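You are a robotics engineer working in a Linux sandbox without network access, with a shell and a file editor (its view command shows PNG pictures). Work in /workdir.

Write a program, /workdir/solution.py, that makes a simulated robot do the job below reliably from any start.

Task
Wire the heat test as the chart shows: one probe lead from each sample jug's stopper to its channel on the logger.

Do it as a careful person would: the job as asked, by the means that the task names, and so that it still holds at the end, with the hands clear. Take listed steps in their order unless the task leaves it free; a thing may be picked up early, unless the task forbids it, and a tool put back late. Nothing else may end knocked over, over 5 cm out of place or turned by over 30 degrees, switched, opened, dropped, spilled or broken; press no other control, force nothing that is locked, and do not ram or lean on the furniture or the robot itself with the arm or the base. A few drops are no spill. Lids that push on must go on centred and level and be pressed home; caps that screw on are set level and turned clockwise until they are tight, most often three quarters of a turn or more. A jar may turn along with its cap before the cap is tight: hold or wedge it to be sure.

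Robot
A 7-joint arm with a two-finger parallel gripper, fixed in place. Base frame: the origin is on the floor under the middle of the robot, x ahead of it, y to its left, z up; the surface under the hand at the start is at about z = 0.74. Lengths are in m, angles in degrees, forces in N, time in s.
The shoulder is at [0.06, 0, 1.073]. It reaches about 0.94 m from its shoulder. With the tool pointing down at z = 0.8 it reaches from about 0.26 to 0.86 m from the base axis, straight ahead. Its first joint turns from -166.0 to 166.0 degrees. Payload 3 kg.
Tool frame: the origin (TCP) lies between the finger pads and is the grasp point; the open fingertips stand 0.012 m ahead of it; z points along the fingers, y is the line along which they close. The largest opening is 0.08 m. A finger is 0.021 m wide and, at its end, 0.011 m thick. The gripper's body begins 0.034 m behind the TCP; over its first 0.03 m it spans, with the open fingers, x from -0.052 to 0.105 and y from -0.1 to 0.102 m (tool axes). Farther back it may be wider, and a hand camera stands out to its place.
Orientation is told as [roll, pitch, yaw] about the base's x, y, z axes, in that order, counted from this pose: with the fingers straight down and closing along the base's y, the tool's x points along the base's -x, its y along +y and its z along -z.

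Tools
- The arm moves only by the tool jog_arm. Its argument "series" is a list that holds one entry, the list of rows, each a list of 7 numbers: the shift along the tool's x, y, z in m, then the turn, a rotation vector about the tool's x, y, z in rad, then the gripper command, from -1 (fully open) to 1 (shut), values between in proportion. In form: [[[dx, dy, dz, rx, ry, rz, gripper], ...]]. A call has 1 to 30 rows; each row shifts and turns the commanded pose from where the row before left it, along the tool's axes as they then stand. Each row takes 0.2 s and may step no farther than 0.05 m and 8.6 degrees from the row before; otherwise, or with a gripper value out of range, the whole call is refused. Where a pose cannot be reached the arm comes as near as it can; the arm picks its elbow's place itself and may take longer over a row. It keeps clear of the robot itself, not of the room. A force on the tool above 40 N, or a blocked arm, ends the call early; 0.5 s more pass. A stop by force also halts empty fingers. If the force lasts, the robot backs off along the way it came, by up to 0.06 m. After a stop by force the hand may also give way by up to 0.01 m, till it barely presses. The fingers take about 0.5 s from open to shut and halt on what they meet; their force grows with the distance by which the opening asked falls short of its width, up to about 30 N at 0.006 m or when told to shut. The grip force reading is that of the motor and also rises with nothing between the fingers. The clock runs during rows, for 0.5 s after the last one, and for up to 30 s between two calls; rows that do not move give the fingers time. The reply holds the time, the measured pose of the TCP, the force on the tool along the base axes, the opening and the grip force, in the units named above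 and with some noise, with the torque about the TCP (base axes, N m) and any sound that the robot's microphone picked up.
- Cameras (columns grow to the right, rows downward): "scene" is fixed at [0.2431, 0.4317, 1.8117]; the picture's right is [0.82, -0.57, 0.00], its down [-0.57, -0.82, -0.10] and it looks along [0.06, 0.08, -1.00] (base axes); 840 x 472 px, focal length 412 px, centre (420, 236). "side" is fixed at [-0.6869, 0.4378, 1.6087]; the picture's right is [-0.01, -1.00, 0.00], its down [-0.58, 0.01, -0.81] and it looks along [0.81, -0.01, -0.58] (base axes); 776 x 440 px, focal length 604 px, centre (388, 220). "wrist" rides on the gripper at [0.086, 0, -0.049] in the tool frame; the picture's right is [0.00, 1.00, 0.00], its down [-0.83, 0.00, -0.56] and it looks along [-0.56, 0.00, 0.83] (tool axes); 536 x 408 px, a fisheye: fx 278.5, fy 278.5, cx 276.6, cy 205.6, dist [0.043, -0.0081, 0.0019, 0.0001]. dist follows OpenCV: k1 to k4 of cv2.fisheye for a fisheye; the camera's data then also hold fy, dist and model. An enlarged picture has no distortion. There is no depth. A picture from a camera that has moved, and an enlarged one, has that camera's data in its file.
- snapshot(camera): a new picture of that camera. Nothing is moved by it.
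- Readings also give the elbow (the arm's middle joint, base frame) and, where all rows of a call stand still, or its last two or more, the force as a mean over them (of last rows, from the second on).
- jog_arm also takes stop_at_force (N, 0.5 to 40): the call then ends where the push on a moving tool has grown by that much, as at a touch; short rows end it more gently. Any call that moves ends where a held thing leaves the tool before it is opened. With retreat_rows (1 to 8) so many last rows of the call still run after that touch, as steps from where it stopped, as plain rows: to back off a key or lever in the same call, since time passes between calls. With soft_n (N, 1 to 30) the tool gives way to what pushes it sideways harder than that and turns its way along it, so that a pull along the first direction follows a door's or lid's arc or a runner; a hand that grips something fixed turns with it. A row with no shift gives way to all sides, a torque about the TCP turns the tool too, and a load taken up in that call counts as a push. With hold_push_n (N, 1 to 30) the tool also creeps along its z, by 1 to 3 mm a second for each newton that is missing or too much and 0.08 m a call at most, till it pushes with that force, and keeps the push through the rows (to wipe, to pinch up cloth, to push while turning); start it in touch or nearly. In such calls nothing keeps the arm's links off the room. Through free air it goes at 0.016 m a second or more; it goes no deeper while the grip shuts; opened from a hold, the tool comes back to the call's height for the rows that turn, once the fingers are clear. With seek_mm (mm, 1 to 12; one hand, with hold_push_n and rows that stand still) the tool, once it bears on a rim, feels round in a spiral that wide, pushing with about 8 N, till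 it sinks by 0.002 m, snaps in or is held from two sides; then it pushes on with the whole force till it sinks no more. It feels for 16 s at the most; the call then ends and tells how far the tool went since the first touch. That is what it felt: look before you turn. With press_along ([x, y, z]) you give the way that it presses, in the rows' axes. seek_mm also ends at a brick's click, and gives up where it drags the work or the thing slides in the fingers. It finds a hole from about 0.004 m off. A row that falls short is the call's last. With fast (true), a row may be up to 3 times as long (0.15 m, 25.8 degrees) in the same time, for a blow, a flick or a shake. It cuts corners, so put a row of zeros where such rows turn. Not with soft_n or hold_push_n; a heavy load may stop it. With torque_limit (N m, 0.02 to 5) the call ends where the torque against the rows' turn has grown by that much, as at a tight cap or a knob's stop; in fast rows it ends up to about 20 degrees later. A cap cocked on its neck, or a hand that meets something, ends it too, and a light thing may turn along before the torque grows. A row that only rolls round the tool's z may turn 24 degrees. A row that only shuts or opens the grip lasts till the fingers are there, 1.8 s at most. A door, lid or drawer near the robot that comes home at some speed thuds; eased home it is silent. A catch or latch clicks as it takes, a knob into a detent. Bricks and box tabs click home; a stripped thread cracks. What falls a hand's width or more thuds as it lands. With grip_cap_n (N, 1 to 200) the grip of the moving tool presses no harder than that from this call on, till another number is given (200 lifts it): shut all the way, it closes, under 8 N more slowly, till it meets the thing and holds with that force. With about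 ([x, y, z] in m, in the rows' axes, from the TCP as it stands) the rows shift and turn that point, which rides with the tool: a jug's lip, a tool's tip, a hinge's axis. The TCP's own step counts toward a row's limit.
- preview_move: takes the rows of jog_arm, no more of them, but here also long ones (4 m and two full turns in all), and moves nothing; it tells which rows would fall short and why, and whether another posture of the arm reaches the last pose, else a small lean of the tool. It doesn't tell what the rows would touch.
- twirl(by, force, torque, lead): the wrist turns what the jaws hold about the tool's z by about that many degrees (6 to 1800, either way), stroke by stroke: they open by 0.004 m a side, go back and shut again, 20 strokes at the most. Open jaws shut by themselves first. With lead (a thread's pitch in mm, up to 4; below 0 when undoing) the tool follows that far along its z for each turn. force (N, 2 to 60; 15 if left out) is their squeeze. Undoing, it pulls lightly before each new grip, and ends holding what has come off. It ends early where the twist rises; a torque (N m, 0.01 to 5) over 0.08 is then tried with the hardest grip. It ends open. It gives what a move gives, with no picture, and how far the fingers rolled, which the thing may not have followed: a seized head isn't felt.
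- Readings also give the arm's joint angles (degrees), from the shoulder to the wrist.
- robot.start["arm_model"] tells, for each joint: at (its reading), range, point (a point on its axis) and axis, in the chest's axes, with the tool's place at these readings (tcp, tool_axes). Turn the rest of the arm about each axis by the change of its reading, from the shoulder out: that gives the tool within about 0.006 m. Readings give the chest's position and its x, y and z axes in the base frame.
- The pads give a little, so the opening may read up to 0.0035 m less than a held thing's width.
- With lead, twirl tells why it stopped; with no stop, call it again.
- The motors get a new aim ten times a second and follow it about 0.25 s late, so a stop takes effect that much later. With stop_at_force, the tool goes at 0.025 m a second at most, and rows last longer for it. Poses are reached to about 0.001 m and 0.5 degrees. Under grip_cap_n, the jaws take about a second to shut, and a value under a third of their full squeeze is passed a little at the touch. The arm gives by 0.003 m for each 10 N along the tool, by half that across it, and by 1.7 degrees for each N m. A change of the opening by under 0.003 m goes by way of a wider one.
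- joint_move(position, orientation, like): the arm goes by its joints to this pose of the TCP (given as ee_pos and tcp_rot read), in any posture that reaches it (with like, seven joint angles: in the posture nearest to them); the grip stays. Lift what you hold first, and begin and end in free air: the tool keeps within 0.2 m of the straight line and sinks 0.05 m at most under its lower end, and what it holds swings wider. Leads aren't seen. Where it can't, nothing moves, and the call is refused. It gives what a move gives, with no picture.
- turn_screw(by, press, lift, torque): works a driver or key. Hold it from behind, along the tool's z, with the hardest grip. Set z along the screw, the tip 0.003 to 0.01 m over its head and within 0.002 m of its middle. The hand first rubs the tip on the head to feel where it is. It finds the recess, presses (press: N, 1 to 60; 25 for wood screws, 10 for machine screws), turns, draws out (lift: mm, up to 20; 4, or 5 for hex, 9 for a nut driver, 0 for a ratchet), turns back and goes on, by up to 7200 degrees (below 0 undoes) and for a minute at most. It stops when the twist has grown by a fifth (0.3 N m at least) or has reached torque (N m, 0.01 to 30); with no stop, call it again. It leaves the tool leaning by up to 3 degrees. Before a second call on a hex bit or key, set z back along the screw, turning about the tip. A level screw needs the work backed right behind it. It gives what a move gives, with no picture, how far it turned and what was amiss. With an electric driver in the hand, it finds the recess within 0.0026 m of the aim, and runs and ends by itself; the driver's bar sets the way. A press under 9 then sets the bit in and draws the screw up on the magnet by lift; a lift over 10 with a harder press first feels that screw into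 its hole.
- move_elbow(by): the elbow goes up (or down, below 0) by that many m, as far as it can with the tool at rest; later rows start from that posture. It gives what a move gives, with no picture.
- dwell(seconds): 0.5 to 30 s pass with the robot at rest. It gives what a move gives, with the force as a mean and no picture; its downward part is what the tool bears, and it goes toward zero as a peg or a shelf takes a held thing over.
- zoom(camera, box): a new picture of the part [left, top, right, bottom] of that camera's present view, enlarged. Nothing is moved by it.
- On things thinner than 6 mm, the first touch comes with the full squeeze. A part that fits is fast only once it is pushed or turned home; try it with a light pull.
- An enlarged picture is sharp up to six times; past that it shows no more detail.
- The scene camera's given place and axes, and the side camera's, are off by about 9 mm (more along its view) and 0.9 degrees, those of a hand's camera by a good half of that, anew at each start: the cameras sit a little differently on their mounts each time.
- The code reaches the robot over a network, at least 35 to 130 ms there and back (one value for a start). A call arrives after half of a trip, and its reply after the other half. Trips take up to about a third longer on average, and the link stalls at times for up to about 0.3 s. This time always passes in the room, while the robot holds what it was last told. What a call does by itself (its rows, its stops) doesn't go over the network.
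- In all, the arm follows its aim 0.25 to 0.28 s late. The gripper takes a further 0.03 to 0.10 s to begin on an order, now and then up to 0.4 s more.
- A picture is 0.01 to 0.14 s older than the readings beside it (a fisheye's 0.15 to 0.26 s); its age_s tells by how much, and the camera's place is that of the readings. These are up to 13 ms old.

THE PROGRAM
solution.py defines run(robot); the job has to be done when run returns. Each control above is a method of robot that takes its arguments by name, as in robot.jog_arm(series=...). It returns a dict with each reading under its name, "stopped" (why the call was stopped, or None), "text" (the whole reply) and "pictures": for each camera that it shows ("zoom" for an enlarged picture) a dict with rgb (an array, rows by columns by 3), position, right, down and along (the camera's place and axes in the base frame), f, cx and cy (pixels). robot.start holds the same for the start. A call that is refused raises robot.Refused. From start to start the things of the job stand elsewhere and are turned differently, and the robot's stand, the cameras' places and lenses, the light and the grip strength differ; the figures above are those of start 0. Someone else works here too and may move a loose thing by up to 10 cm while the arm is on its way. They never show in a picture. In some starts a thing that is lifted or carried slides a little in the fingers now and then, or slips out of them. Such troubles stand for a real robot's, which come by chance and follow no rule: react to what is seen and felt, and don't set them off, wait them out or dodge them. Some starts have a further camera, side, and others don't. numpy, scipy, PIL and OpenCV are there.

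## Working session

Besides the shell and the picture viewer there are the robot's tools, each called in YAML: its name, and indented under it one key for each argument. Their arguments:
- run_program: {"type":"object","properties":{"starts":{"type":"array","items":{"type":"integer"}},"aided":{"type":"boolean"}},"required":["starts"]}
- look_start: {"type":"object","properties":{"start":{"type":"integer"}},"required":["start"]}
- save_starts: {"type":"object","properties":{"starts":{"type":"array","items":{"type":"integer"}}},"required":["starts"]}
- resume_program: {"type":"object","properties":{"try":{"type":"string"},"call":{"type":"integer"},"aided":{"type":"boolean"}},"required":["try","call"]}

Start 0 reads:
time: 0.0
ee_pos: [0.4377, 0.1427, 1.0475]
tcp_rot: [0.0, 0.0, 0.0]
ft_force: [0.0, -0.1, 0.4]
moment: [-0.03, -0.03, 0.0]
grip_width: 0.0801
finger_force: 0.0
joint angles: [18.3, -23.6, 2.3, 146.8, 1.1, 56.8, 19.8]
elbow: [0.0101, -0.0114, 1.393]
chest position: [-0.0001, -0.0, 1.0731]
chest axes: [[1.0, 0.0, 0.0], [0.0, 1.0, 0.0], [0.0, 0.0, 1.0]]
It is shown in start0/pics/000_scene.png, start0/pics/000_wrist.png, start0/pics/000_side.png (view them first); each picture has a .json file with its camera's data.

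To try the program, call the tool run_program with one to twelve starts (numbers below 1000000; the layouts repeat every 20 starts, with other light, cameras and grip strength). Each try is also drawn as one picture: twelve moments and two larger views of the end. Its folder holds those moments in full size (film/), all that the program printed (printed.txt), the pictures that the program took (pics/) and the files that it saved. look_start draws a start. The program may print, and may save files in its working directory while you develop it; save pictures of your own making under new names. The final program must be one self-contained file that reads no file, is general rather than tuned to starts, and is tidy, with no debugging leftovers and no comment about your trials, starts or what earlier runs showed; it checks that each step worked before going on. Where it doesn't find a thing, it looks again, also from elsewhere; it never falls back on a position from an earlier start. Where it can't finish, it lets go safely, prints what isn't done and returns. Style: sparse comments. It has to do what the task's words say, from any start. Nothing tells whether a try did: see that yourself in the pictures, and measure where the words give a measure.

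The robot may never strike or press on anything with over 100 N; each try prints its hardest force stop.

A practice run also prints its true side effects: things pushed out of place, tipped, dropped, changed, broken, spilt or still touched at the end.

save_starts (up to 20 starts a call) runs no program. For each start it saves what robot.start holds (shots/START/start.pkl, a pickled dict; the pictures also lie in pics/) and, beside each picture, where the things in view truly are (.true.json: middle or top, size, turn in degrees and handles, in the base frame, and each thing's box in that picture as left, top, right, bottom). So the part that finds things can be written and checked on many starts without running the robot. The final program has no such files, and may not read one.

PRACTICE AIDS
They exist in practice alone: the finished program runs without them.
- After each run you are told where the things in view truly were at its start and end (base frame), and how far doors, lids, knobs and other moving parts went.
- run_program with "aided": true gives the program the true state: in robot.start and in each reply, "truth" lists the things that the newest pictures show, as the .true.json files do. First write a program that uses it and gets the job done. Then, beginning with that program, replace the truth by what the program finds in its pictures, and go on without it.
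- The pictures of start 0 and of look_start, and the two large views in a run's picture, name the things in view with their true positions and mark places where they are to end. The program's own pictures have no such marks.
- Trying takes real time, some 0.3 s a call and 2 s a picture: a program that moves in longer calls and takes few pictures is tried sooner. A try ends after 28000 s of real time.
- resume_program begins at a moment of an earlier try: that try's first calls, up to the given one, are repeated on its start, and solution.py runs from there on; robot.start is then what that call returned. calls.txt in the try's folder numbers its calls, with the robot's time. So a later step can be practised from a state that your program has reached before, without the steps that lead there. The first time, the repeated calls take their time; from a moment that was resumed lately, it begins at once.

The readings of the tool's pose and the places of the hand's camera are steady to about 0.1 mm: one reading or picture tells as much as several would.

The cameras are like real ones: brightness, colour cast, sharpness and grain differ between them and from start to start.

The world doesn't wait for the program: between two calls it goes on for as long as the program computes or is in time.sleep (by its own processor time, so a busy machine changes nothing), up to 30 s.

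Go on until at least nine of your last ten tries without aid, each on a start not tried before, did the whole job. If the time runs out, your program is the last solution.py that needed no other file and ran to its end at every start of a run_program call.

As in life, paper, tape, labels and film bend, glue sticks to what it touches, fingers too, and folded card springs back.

```bash
cd /workdir; ls -laR . | head -50; cat start0/pics/*.json; nproc; free -g
```

```text
.:
total 16
drwxr-xr-x  4 agent agent 4096 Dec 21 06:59 .
drwxr-xr-x 22 root  root  4096 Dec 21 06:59 ..
drwxr-xr-x  2 agent agent 4096 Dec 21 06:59 pics
drwxr-xr-x  3 agent agent 4096 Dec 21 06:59 start0

./pics:
total 8
drwxr-xr-x 2 agent agent 4096 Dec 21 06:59 .
drwxr-xr-x 4 agent agent 4096 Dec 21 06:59 ..

./start0:
total 12
drwxr-xr-x 3 agent agent 4096 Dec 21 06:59 .
drwxr-xr-x 4 agent agent 4096 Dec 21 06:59 ..
drwxr-xr-x 2 agent agent 4096 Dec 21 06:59 pics

./start0/pics:
total 1244
drwxr-xr-x 2 agent agent   4096 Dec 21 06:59 .
drwxr-xr-x 3 agent agent   4096 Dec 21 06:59 ..
-rw-r--r-- 1 agent agent    198 Jan  1  1970 000_scene.json
-rw-r--r-- 1 agent agent 512161 Jan  1  1970 000_scene.png
-rw-r--r-- 1 agent agent    200 Jan  1  1970 000_side.json
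-rw-r--r-- 1 agent agent 452284 Jan  1  1970 000_side.png
-rw-r--r-- 1 agent agent    270 Jan  1  1970 000_wrist.json
-rw-r--r-- 1 agent agent 279048 Jan  1  1970 000_wrist.png
{"position": [0.2431, 0.4317, 1.8117], "right": [0.8192, -0.5735, 0.0], "down": [-0.5708, -0.8154, -0.0965], "along": [0.0553, 0.0791, -0.9953], "f": 411.6, "cx": 420.0, "cy": 236.0, "age_s": 0.027}{"position": [-0.6869, 0.4378, 1.6087], "right": [-0.0119, -0.9999, 0.0], "down": [-0.5802, 0.0069, -0.8144], "along": [0.8144, -0.0097, -0.5803], "f": 604.4, "cx": 388.0, "cy": 220.0, "age_s": 0.034}{"position": [0.3512, 0.1432, 1.0964], "right": [0.0001, 1.0, -0.0006], "down": [0.8264, 0.0003, 0.5631], "along": [0.5631, -0.0006, -0.8264], "f": 278.5, "cx": 276.6, "cy": 205.6, "fy": 278.5, "dist": [0.043, -0.0081, 0.0019, 0.0001], "model": "fisheye", "age_s": 0.19}2
               total        used        free      shared  buff/cache   available
Mem:               3           0           3           0           0           3
Swap:              0           0           0
```

View /workdir/start0/pics/000_scene.png

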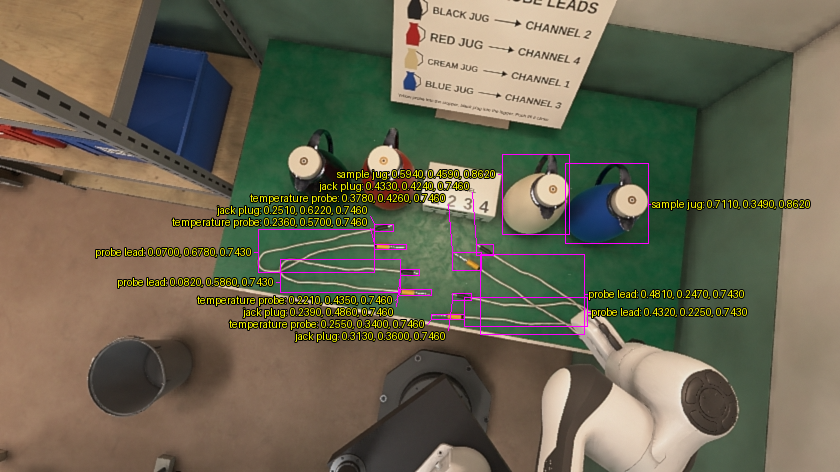

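View /workdir/start0/pics/000_wrist.png

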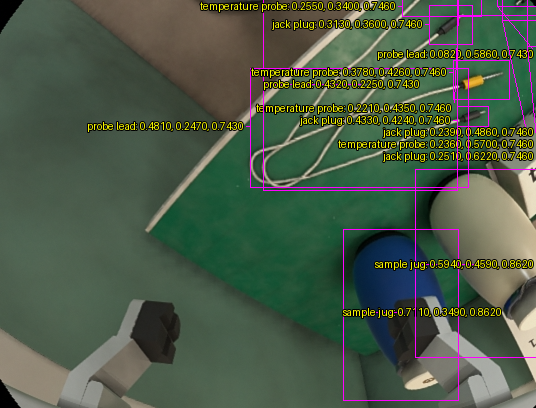

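View /workdir/start0/pics/000_side.png

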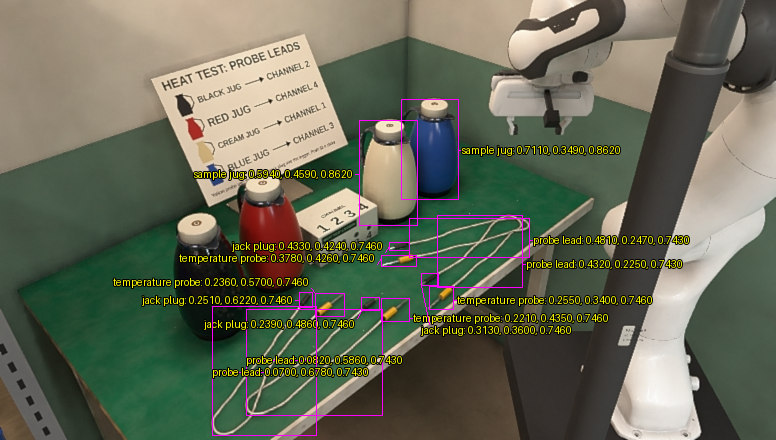

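save_starts:
  starts: [0,1,2,3,4,5,6,7,8,9,10,11,12,13,14,15,16,17,18,19]

```text
shots/0: start.pkl, pics/000_scene.true.json, pics/000_wrist.true.json, pics/000_side.true.json
shots/1: start.pkl, pics/000_scene.true.json, pics/000_wrist.true.json, pics/000_side.true.json
shots/2: start.pkl, pics/000_scene.true.json, pics/000_wrist.true.json, pics/000_side.true.json
shots/3: start.pkl, pics/000_scene.true.json, pics/000_wrist.true.json, pics/000_side.true.json
shots/4: start.pkl, pics/000_scene.true.json, pics/000_wrist.true.json, pics/000_side.true.json
shots/5: start.pkl, pics/000_scene.true.json, pics/000_wrist.true.json, pics/000_side.true.json
shots/6: start.pkl, pics/000_scene.true.json, pics/000_wrist.true.json, pics/000_side.true.json
shots/7: start.pkl, pics/000_scene.true.json, pics/000_wrist.true.json, pics/000_side.true.json
shots/8: start.pkl, pics/000_scene.true.json, pics/000_wrist.true.json, pics/000_side.true.json
shots/9: start.pkl, pics/000_scene.true.json, pics/000_wrist.true.json, pics/000_side.true.json
shots/10: start.pkl, pics/000_scene.true.json, pics/000_wrist.true.json, pics/000_side.true.json
shots/11: start.pkl, pics/000_scene.true.json, pics/000_wrist.true.json, pics/000_side.true.json
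shots/12: start.pkl, pics/000_scene.true.json, pics/000_wrist.true.json, pics/000_side.true.json
shots/13: start.pkl, pics/000_scene.true.json, pics/000_wrist.true.json, pics/000_side.true.json
shots/14: start.pkl, pics/000_scene.true.json, pics/000_wrist.true.json, pics/000_side.true.json
shots/15: start.pkl, pics/000_scene.true.json, pics/000_wrist.true.json, pics/000_side.true.json
shots/16: start.pkl, pics/000_scene.true.json, pics/000_wrist.true.json, pics/000_side.true.json
shots/17: start.pkl, pics/000_scene.true.json, pics/000_wrist.true.json, pics/000_side.true.json
shots/18: start.pkl, pics/000_scene.true.json, pics/000_wrist.true.json, pics/000_side.true.json
shots/19: start.pkl, pics/000_scene.true.json, pics/000_wrist.true.json, pics/000_side.true.json
```

```bash
cd /workdir; ls shots/0 shots/0/pics; cat shots/0/pics/000_scene.true.json; echo; python3 -c "
import pickle
d=pickle.load(open('shots/0/start.pkl','rb'))
for k,v in d.items():
    if k=='pictures':
        for c,p in v.items(): print(c,{a:(b if a!='rgb' else b.shape) for a,b in p.items()})
    else: print(k,v)
"; python3 -V; pip list 2>/dev/null; fc-list | head
```

```text
shots/0:
pics
start.pkl

shots/0/pics:
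000_scene.json
000_scene.png
000_scene.true.json
000_side.json
000_side.png
000_side.true.json
000_wrist.json
000_wrist.png
000_wrist.true.json
{"time_s": 0.0, "things": [{"name": "probe lead", "centre": [0.082, 0.586, 0.743], "corners": [[0.19, 0.461, 0.746], [0.222, 0.502, 0.746], [-0.008, 0.696, 0.743], [-0.035, 0.674, 0.746]], "top_z": 0.746, "box": [280, 259, 400, 292]}, {"name": "temperature probe", "centre": [0.221, 0.435, 0.746], "size": [0.013, 0.013, 0.085], "yaw": 49.0, "tilt": 90, "foot_top_z": [0.739, 0.754], "box": [399, 289, 431, 295]}, {"name": "jack plug", "centre": [0.239, 0.486, 0.746], "size": [0.012, 0.012, 0.05], "yaw": 49.0, "tilt": 90, "foot_top_z": [0.739, 0.753], "box": [400, 269, 419, 275]}, {"name": "probe lead", "centre": [0.07, 0.678, 0.743], "corners": [[0.205, 0.595, 0.746], [0.23, 0.631, 0.746], [-0.057, 0.743, 0.742], [-0.069, 0.711, 0.742]], "top_z": 0.746, "box": [258, 229, 374, 272]}, {"name": "temperature probe", "centre": [0.236, 0.57, 0.746], "size": [0.013, 0.013, 0.085], "yaw": 51.0, "tilt": 90, "foot_top_z": [0.739, 0.754], "box": [374, 244, 406, 249]}, {"name": "jack plug", "centre": [0.251, 0.622, 0.746], "size": [0.012, 0.012, 0.05], "yaw": 76.0, "tilt": 90, "foot_top_z": [0.74, 0.752], "box": [374, 224, 393, 231]}, {"name": "probe lead", "centre": [0.432, 0.225, 0.743], "corners": [[0.53, 0.122, 0.743], [0.555, 0.15, 0.746], [0.329, 0.344, 0.746], [0.286, 0.315, 0.746]], "top_z": 0.746, "box": [464, 297, 587, 326]}, {"name": "temperature probe", "centre": [0.255, 0.34, 0.746], "size": [0.013, 0.013, 0.085], "yaw": 52.0, "tilt": 90, "foot_top_z": [0.739, 0.754], "box": [431, 314, 464, 319]}, {"name": "jack plug", "centre": [0.313, 0.36, 0.746], "size": [0.012, 0.012, 0.05], "yaw": 44.0, "tilt": 90, "foot_top_z": [0.739, 0.753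], "box": [452, 293, 471, 300]}, {"name": "probe lead", "centre": [0.481, 0.247, 0.743], "corners": [[0.549, 0.12, 0.742], [0.442, 0.403, 0.746], [0.394, 0.389, 0.746], [0.512, 0.107, 0.745]], "top_z": 0.746, "box": [480, 254, 584, 334]}, {"name": "temperature probe", "centre": [0.378, 0.426, 0.746], "size": [0.013, 0.013, 0.085], "yaw": -157.0, "tilt": 90, "foot_top_z": [0.739, 0.754], "box": [452, 252, 481, 270]}, {"name": "jack plug", "centre": [0.433, 0.424, 0.746], "size": [0.012, 0.012, 0.05], "yaw": -157.0, "tilt": 90, "foot_top_z": [0.739, 0.753], "box": [476, 244, 493, 255]}, {"name": "sample jug", "centre": [0.711, 0.349, 0.862], "size": [0.172, 0.135, 0.244], "yaw": -129.0, "tilt": 0, "foot_top_z": [0.74, 0.984], "handles": [[0.762, 0.412, 0.884]], "box": [565, 163, 648, 243]}, {"name": "sample jug", "centre": [0.594, 0.459, 0.862], "size": [0.172, 0.135, 0.244], "yaw": -135.0, "tilt": 0, "foot_top_z": [0.74, 0.984], "handles": [[0.652, 0.516, 0.884]], "box": [502, 154, 569, 234]}]}
stopped None
text time: 0.0
ee_pos: [0.4377, 0.1427, 1.0475]
tcp_rot: [0.0, 0.0, 0.0]
ft_force: [0.0, -0.1, 0.4]
moment: [-0.03, -0.03, 0.0]
grip_width: 0.0801
finger_force: 0.0
joint angles: [18.3, -23.6, 2.3, 146.8, 1.1, 56.8, 19.8]
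elbow: [0.0101, -0.0114, 1.393]
chest position: [-0.0001, -0.0, 1.0731]
chest axes: [[1.0, 0.0, 0.0], [0.0, 1.0, 0.0], [0.0, 0.0, 1.0]]
time 0.0
ee_pos [0.4377, 0.1427, 1.0475]
tcp_rot [0.0, 0.0, 0.0]
ft_force [0.0, -0.1, 0.4]
moment [-0.03, -0.03, 0.0]
grip_width 0.0801
finger_force 0.0
joint angles [18.3, -23.6, 2.3, 146.8, 1.1, 56.8, 19.8]
elbow [0.0101, -0.0114, 1.393]
chest position [-0.0001, -0.0, 1.0731]
chest axes [[1.0, 0.0, 0.0], [0.0, 1.0, 0.0], [0.0, 0.0, 1.0]]
scene {'position': array([0.2431, 0.4317, 1.8117]), 'right': array([ 0.8192, -0.5735,  0.    ]), 'down': array([-0.5708, -0.8154, -0.0965]), 'along': array([ 0.0553,  0.0791, -0.9953]), 'f': 411.6, 'cx': 420.0, 'cy': 236.0, 'age_s': 0.027, 'rgb': (472, 840, 3)}
wrist {'position': array([0.3512, 0.1432, 1.0964]), 'right': array([ 1.e-04,  1.e+00, -6.e-04]), 'down': array([8.264e-01, 3.000e-04, 5.631e-01]), 'along': array([ 5.631e-01, -6.000e-04, -8.264e-01]), 'f': 278.5, 'cx': 276.6, 'cy': 205.6, 'fy': 278.5, 'dist': array([ 0.043 , -0.0081,  0.0019,  0.0001]), 'model': 'fisheye', 'age_s': 0.19, 'rgb': (408, 536, 3)}
side {'position': array([-0.6869,  0.4378,  1.6087]), 'right': array([-0.0119, -0.9999,  0.    ]), 'down': array([-0.5802,  0.0069, -0.8144]), 'along': array([ 0.8144, -0.0097, -0.5803]), 'f': 604.4, 'cx': 388.0, 'cy': 220.0, 'age_s': 0.034, 'rgb': (440, 776, 3)}
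arm_model {'at': [18.34, -23.59, 2.27, 146.76, 1.09, 56.84, 19.82], 'range': [[-164.0, 164.0], [-99.0, 99.0], [-164.0, 164.0], [6.0, 174.0], [-164.0, 164.0], [-33.0, 179.0], [-209.0, 119.0]], 'point': [[0.06, 0.0, 0.0], [0.06, 0.0, 0.0], [-0.0601, -0.0398, 0.2896], [0.0106, -0.0129, 0.3226], [0.3549, 0.1129, 0.1815], [0.3549, 0.1129, 0.1815], [0.4377, 0.1427, 0.0745]], 'axis': [[0.0, 0.0, 1.0], [-0.3147, 0.9492, 0.0], [-0.3799, -0.126, 0.9164], [-0.3488, 0.9371, -0.0158], [0.7874, 0.2839, -0.5472], [-0.3391, 0.9407, 0.0001], [-0.0002, 0.0, -1.0]], 'slides': [False, False, False, False, False, False, False], 'tcp': [0.4377, 0.1427, -0.0255], 'tool_axes': [[-1.0, 0.0, 0.0002], [0.0, 1.0, 0.0], [-0.0002, 0.0, -1.0]]}
Python 3.13.15bash: fc-list: command not found
```

```bash
cd /workdir; mkdir -p v; python3 -c "
from PIL import Image
import numpy as np
for g in range(5):
    im=Image.new('RGB',(1680,944))
    for i in range(4):
        im.paste(Image.open(f'shots/{g*4+i}/pics/000_scene.png'),((i%2)*840,(i//2)*472))
    im.save(f'v/sc{g}.png')
"; for i in $(seq 0 19); do cat shots/$i/pics/000_scene.json; echo; done
```

```text
{"position": [0.2431, 0.4317, 1.8117], "right": [0.8192, -0.5735, 0.0], "down": [-0.5708, -0.8154, -0.0965], "along": [0.0553, 0.0791, -0.9953], "f": 411.6, "cx": 420.0, "cy": 236.0, "age_s": 0.027}
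{"position": [0.2179, 0.4271, 1.799], "right": [0.5213, -0.8534, 0.0], "down": [-0.8514, -0.5201, -0.0678], "along": [0.0578, 0.0353, -0.9977], "f": 386.2, "cx": 420.0, "cy": 236.0, "age_s": 0.07}
{"position": [0.1887, 0.3843, 1.8035], "right": [0.7104, -0.7038, 0.0], "down": [-0.6986, -0.7051, -0.1214], "along": [0.0854, 0.0862, -0.9926], "f": 420.0, "cx": 420.0, "cy": 236.0, "age_s": 0.019}
{"position": [-0.5564, 0.6534, 1.116], "right": [-0.2322, -0.9727, 0.0], "down": [-0.2686, 0.0641, -0.9611], "along": [0.9348, -0.2232, -0.2762], "f": 625.0, "cx": 420.0, "cy": 236.0, "age_s": 0.084}
{"position": [0.2687, 0.3792, 1.8238], "right": [-0.5203, -0.854, 0.0], "down": [-0.8521, 0.5192, -0.0654], "along": [0.0559, -0.034, -0.9979], "f": 439.4, "cx": 420.0, "cy": 236.0, "age_s": 0.02}
{"position": [0.1001, 0.0005, 2.0728], "right": [0.9052, -0.4249, 0.0], "down": [-0.3935, -0.8382, -0.3776], "along": [0.1604, 0.3418, -0.926], "f": 582.4, "cx": 420.0, "cy": 236.0, "age_s": 0.088}
{"position": [0.3873, -0.037, 2.0997], "right": [0.9942, 0.1075, 0.0], "down": [0.1031, -0.9539, -0.282], "along": [-0.0303, 0.2804, -0.9594], "f": 577.7, "cx": 420.0, "cy": 236.0, "age_s": 0.018}
{"position": [0.4528, 0.4958, 1.811], "right": [-0.9589, 0.2839, 0.0], "down": [0.28, 0.9458, -0.1643], "along": [-0.0466, -0.1576, -0.9864], "f": 389.1, "cx": 420.0, "cy": 236.0, "age_s": 0.129}
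{"position": [0.347, 0.3714, 1.8129], "right": [0.7057, 0.7085, 0.0], "down": [0.707, -0.7042, -0.065], "along": [-0.0461, 0.0459, -0.9979], "f": 468.4, "cx": 420.0, "cy": 236.0, "age_s": 0.053}
{"position": [-0.0261, 0.2656, 2.1081], "right": [0.3773, -0.9261, 0.0], "down": [-0.8608, -0.3507, -0.3688], "along": [0.3416, 0.1392, -0.9295], "f": 648.4, "cx": 420.0, "cy": 236.0, "age_s": 0.131}
{"position": [-0.4973, 0.4949, 1.174], "right": [-0.0583, -0.9983, 0.0], "down": [-0.3648, 0.0213, -0.9308], "along": [0.9293, -0.0543, -0.3654], "f": 648.4, "cx": 420.0, "cy": 236.0, "age_s": 0.048}
{"position": [0.2177, 0.4427, 1.7876], "right": [-0.2286, -0.9735, 0.0], "down": [-0.9639, 0.2263, -0.1404], "along": [0.1367, -0.0321, -0.9901], "f": 394.9, "cx": 420.0, "cy": 236.0, "age_s": 0.056}
{"position": [-0.3633, 0.8855, 1.095], "right": [-0.5898, -0.8075, 0.0], "down": [-0.2271, 0.1659, -0.9596], "along": [0.7749, -0.566, -0.2812], "f": 564.9, "cx": 420.0, "cy": 236.0, "age_s": 0.094}
{"position": [0.1925, 0.533, 1.8014], "right": [0.5463, -0.8376, 0.0], "down": [-0.8268, -0.5392, -0.1601], "along": [0.1341, 0.0874, -0.9871], "f": 328.3, "cx": 420.0, "cy": 236.0, "age_s": 0.049}
{"position": [0.0394, 0.361, 2.1341], "right": [0.415, -0.9098, 0.0], "down": [-0.8857, -0.404, -0.2288], "along": [0.2082, 0.095, -0.9735], "f": 559.0, "cx": 420.0, "cy": 236.0, "age_s": 0.047}
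{"position": [0.4344, -0.0394, 2.0872], "right": [0.9983, 0.0578, 0.0], "down": [0.0549, -0.9466, -0.3176], "along": [-0.0184, 0.3171, -0.9482], "f": 577.7, "cx": 420.0, "cy": 236.0, "age_s": 0.048}
{"position": [-0.3738, 0.8553, 1.0989], "right": [-0.5576, -0.8301, 0.0], "down": [-0.2648, 0.1778, -0.9478], "along": [0.7868, -0.5285, -0.319], "f": 648.4, "cx": 420.0, "cy": 236.0, "age_s": 0.091}
{"position": [-0.4271, 0.445, 1.0611], "right": [-0.0509, -0.9987, 0.0], "down": [-0.2536, 0.0129, -0.9672], "along": [0.966, -0.0493, -0.2539], "f": 648.4, "cx": 420.0, "cy": 236.0, "age_s": 0.1}
{"position": [-0.4453, 0.6418, 1.2749], "right": [-0.2302, -0.9731, 0.0], "down": [-0.4166, 0.0986, -0.9037], "along": [0.8795, -0.2081, -0.4281], "f": 648.4, "cx": 420.0, "cy": 236.0, "age_s": 0.095}
{"position": [0.0492, 0.4704, 2.1177], "right": [0.185, -0.9827, 0.0], "down": [-0.948, -0.1785, -0.2636], "along": [0.259, 0.0488, -0.9646], "f": 550.5, "cx": 420.0, "cy": 236.0, "age_s": 0.1}
```

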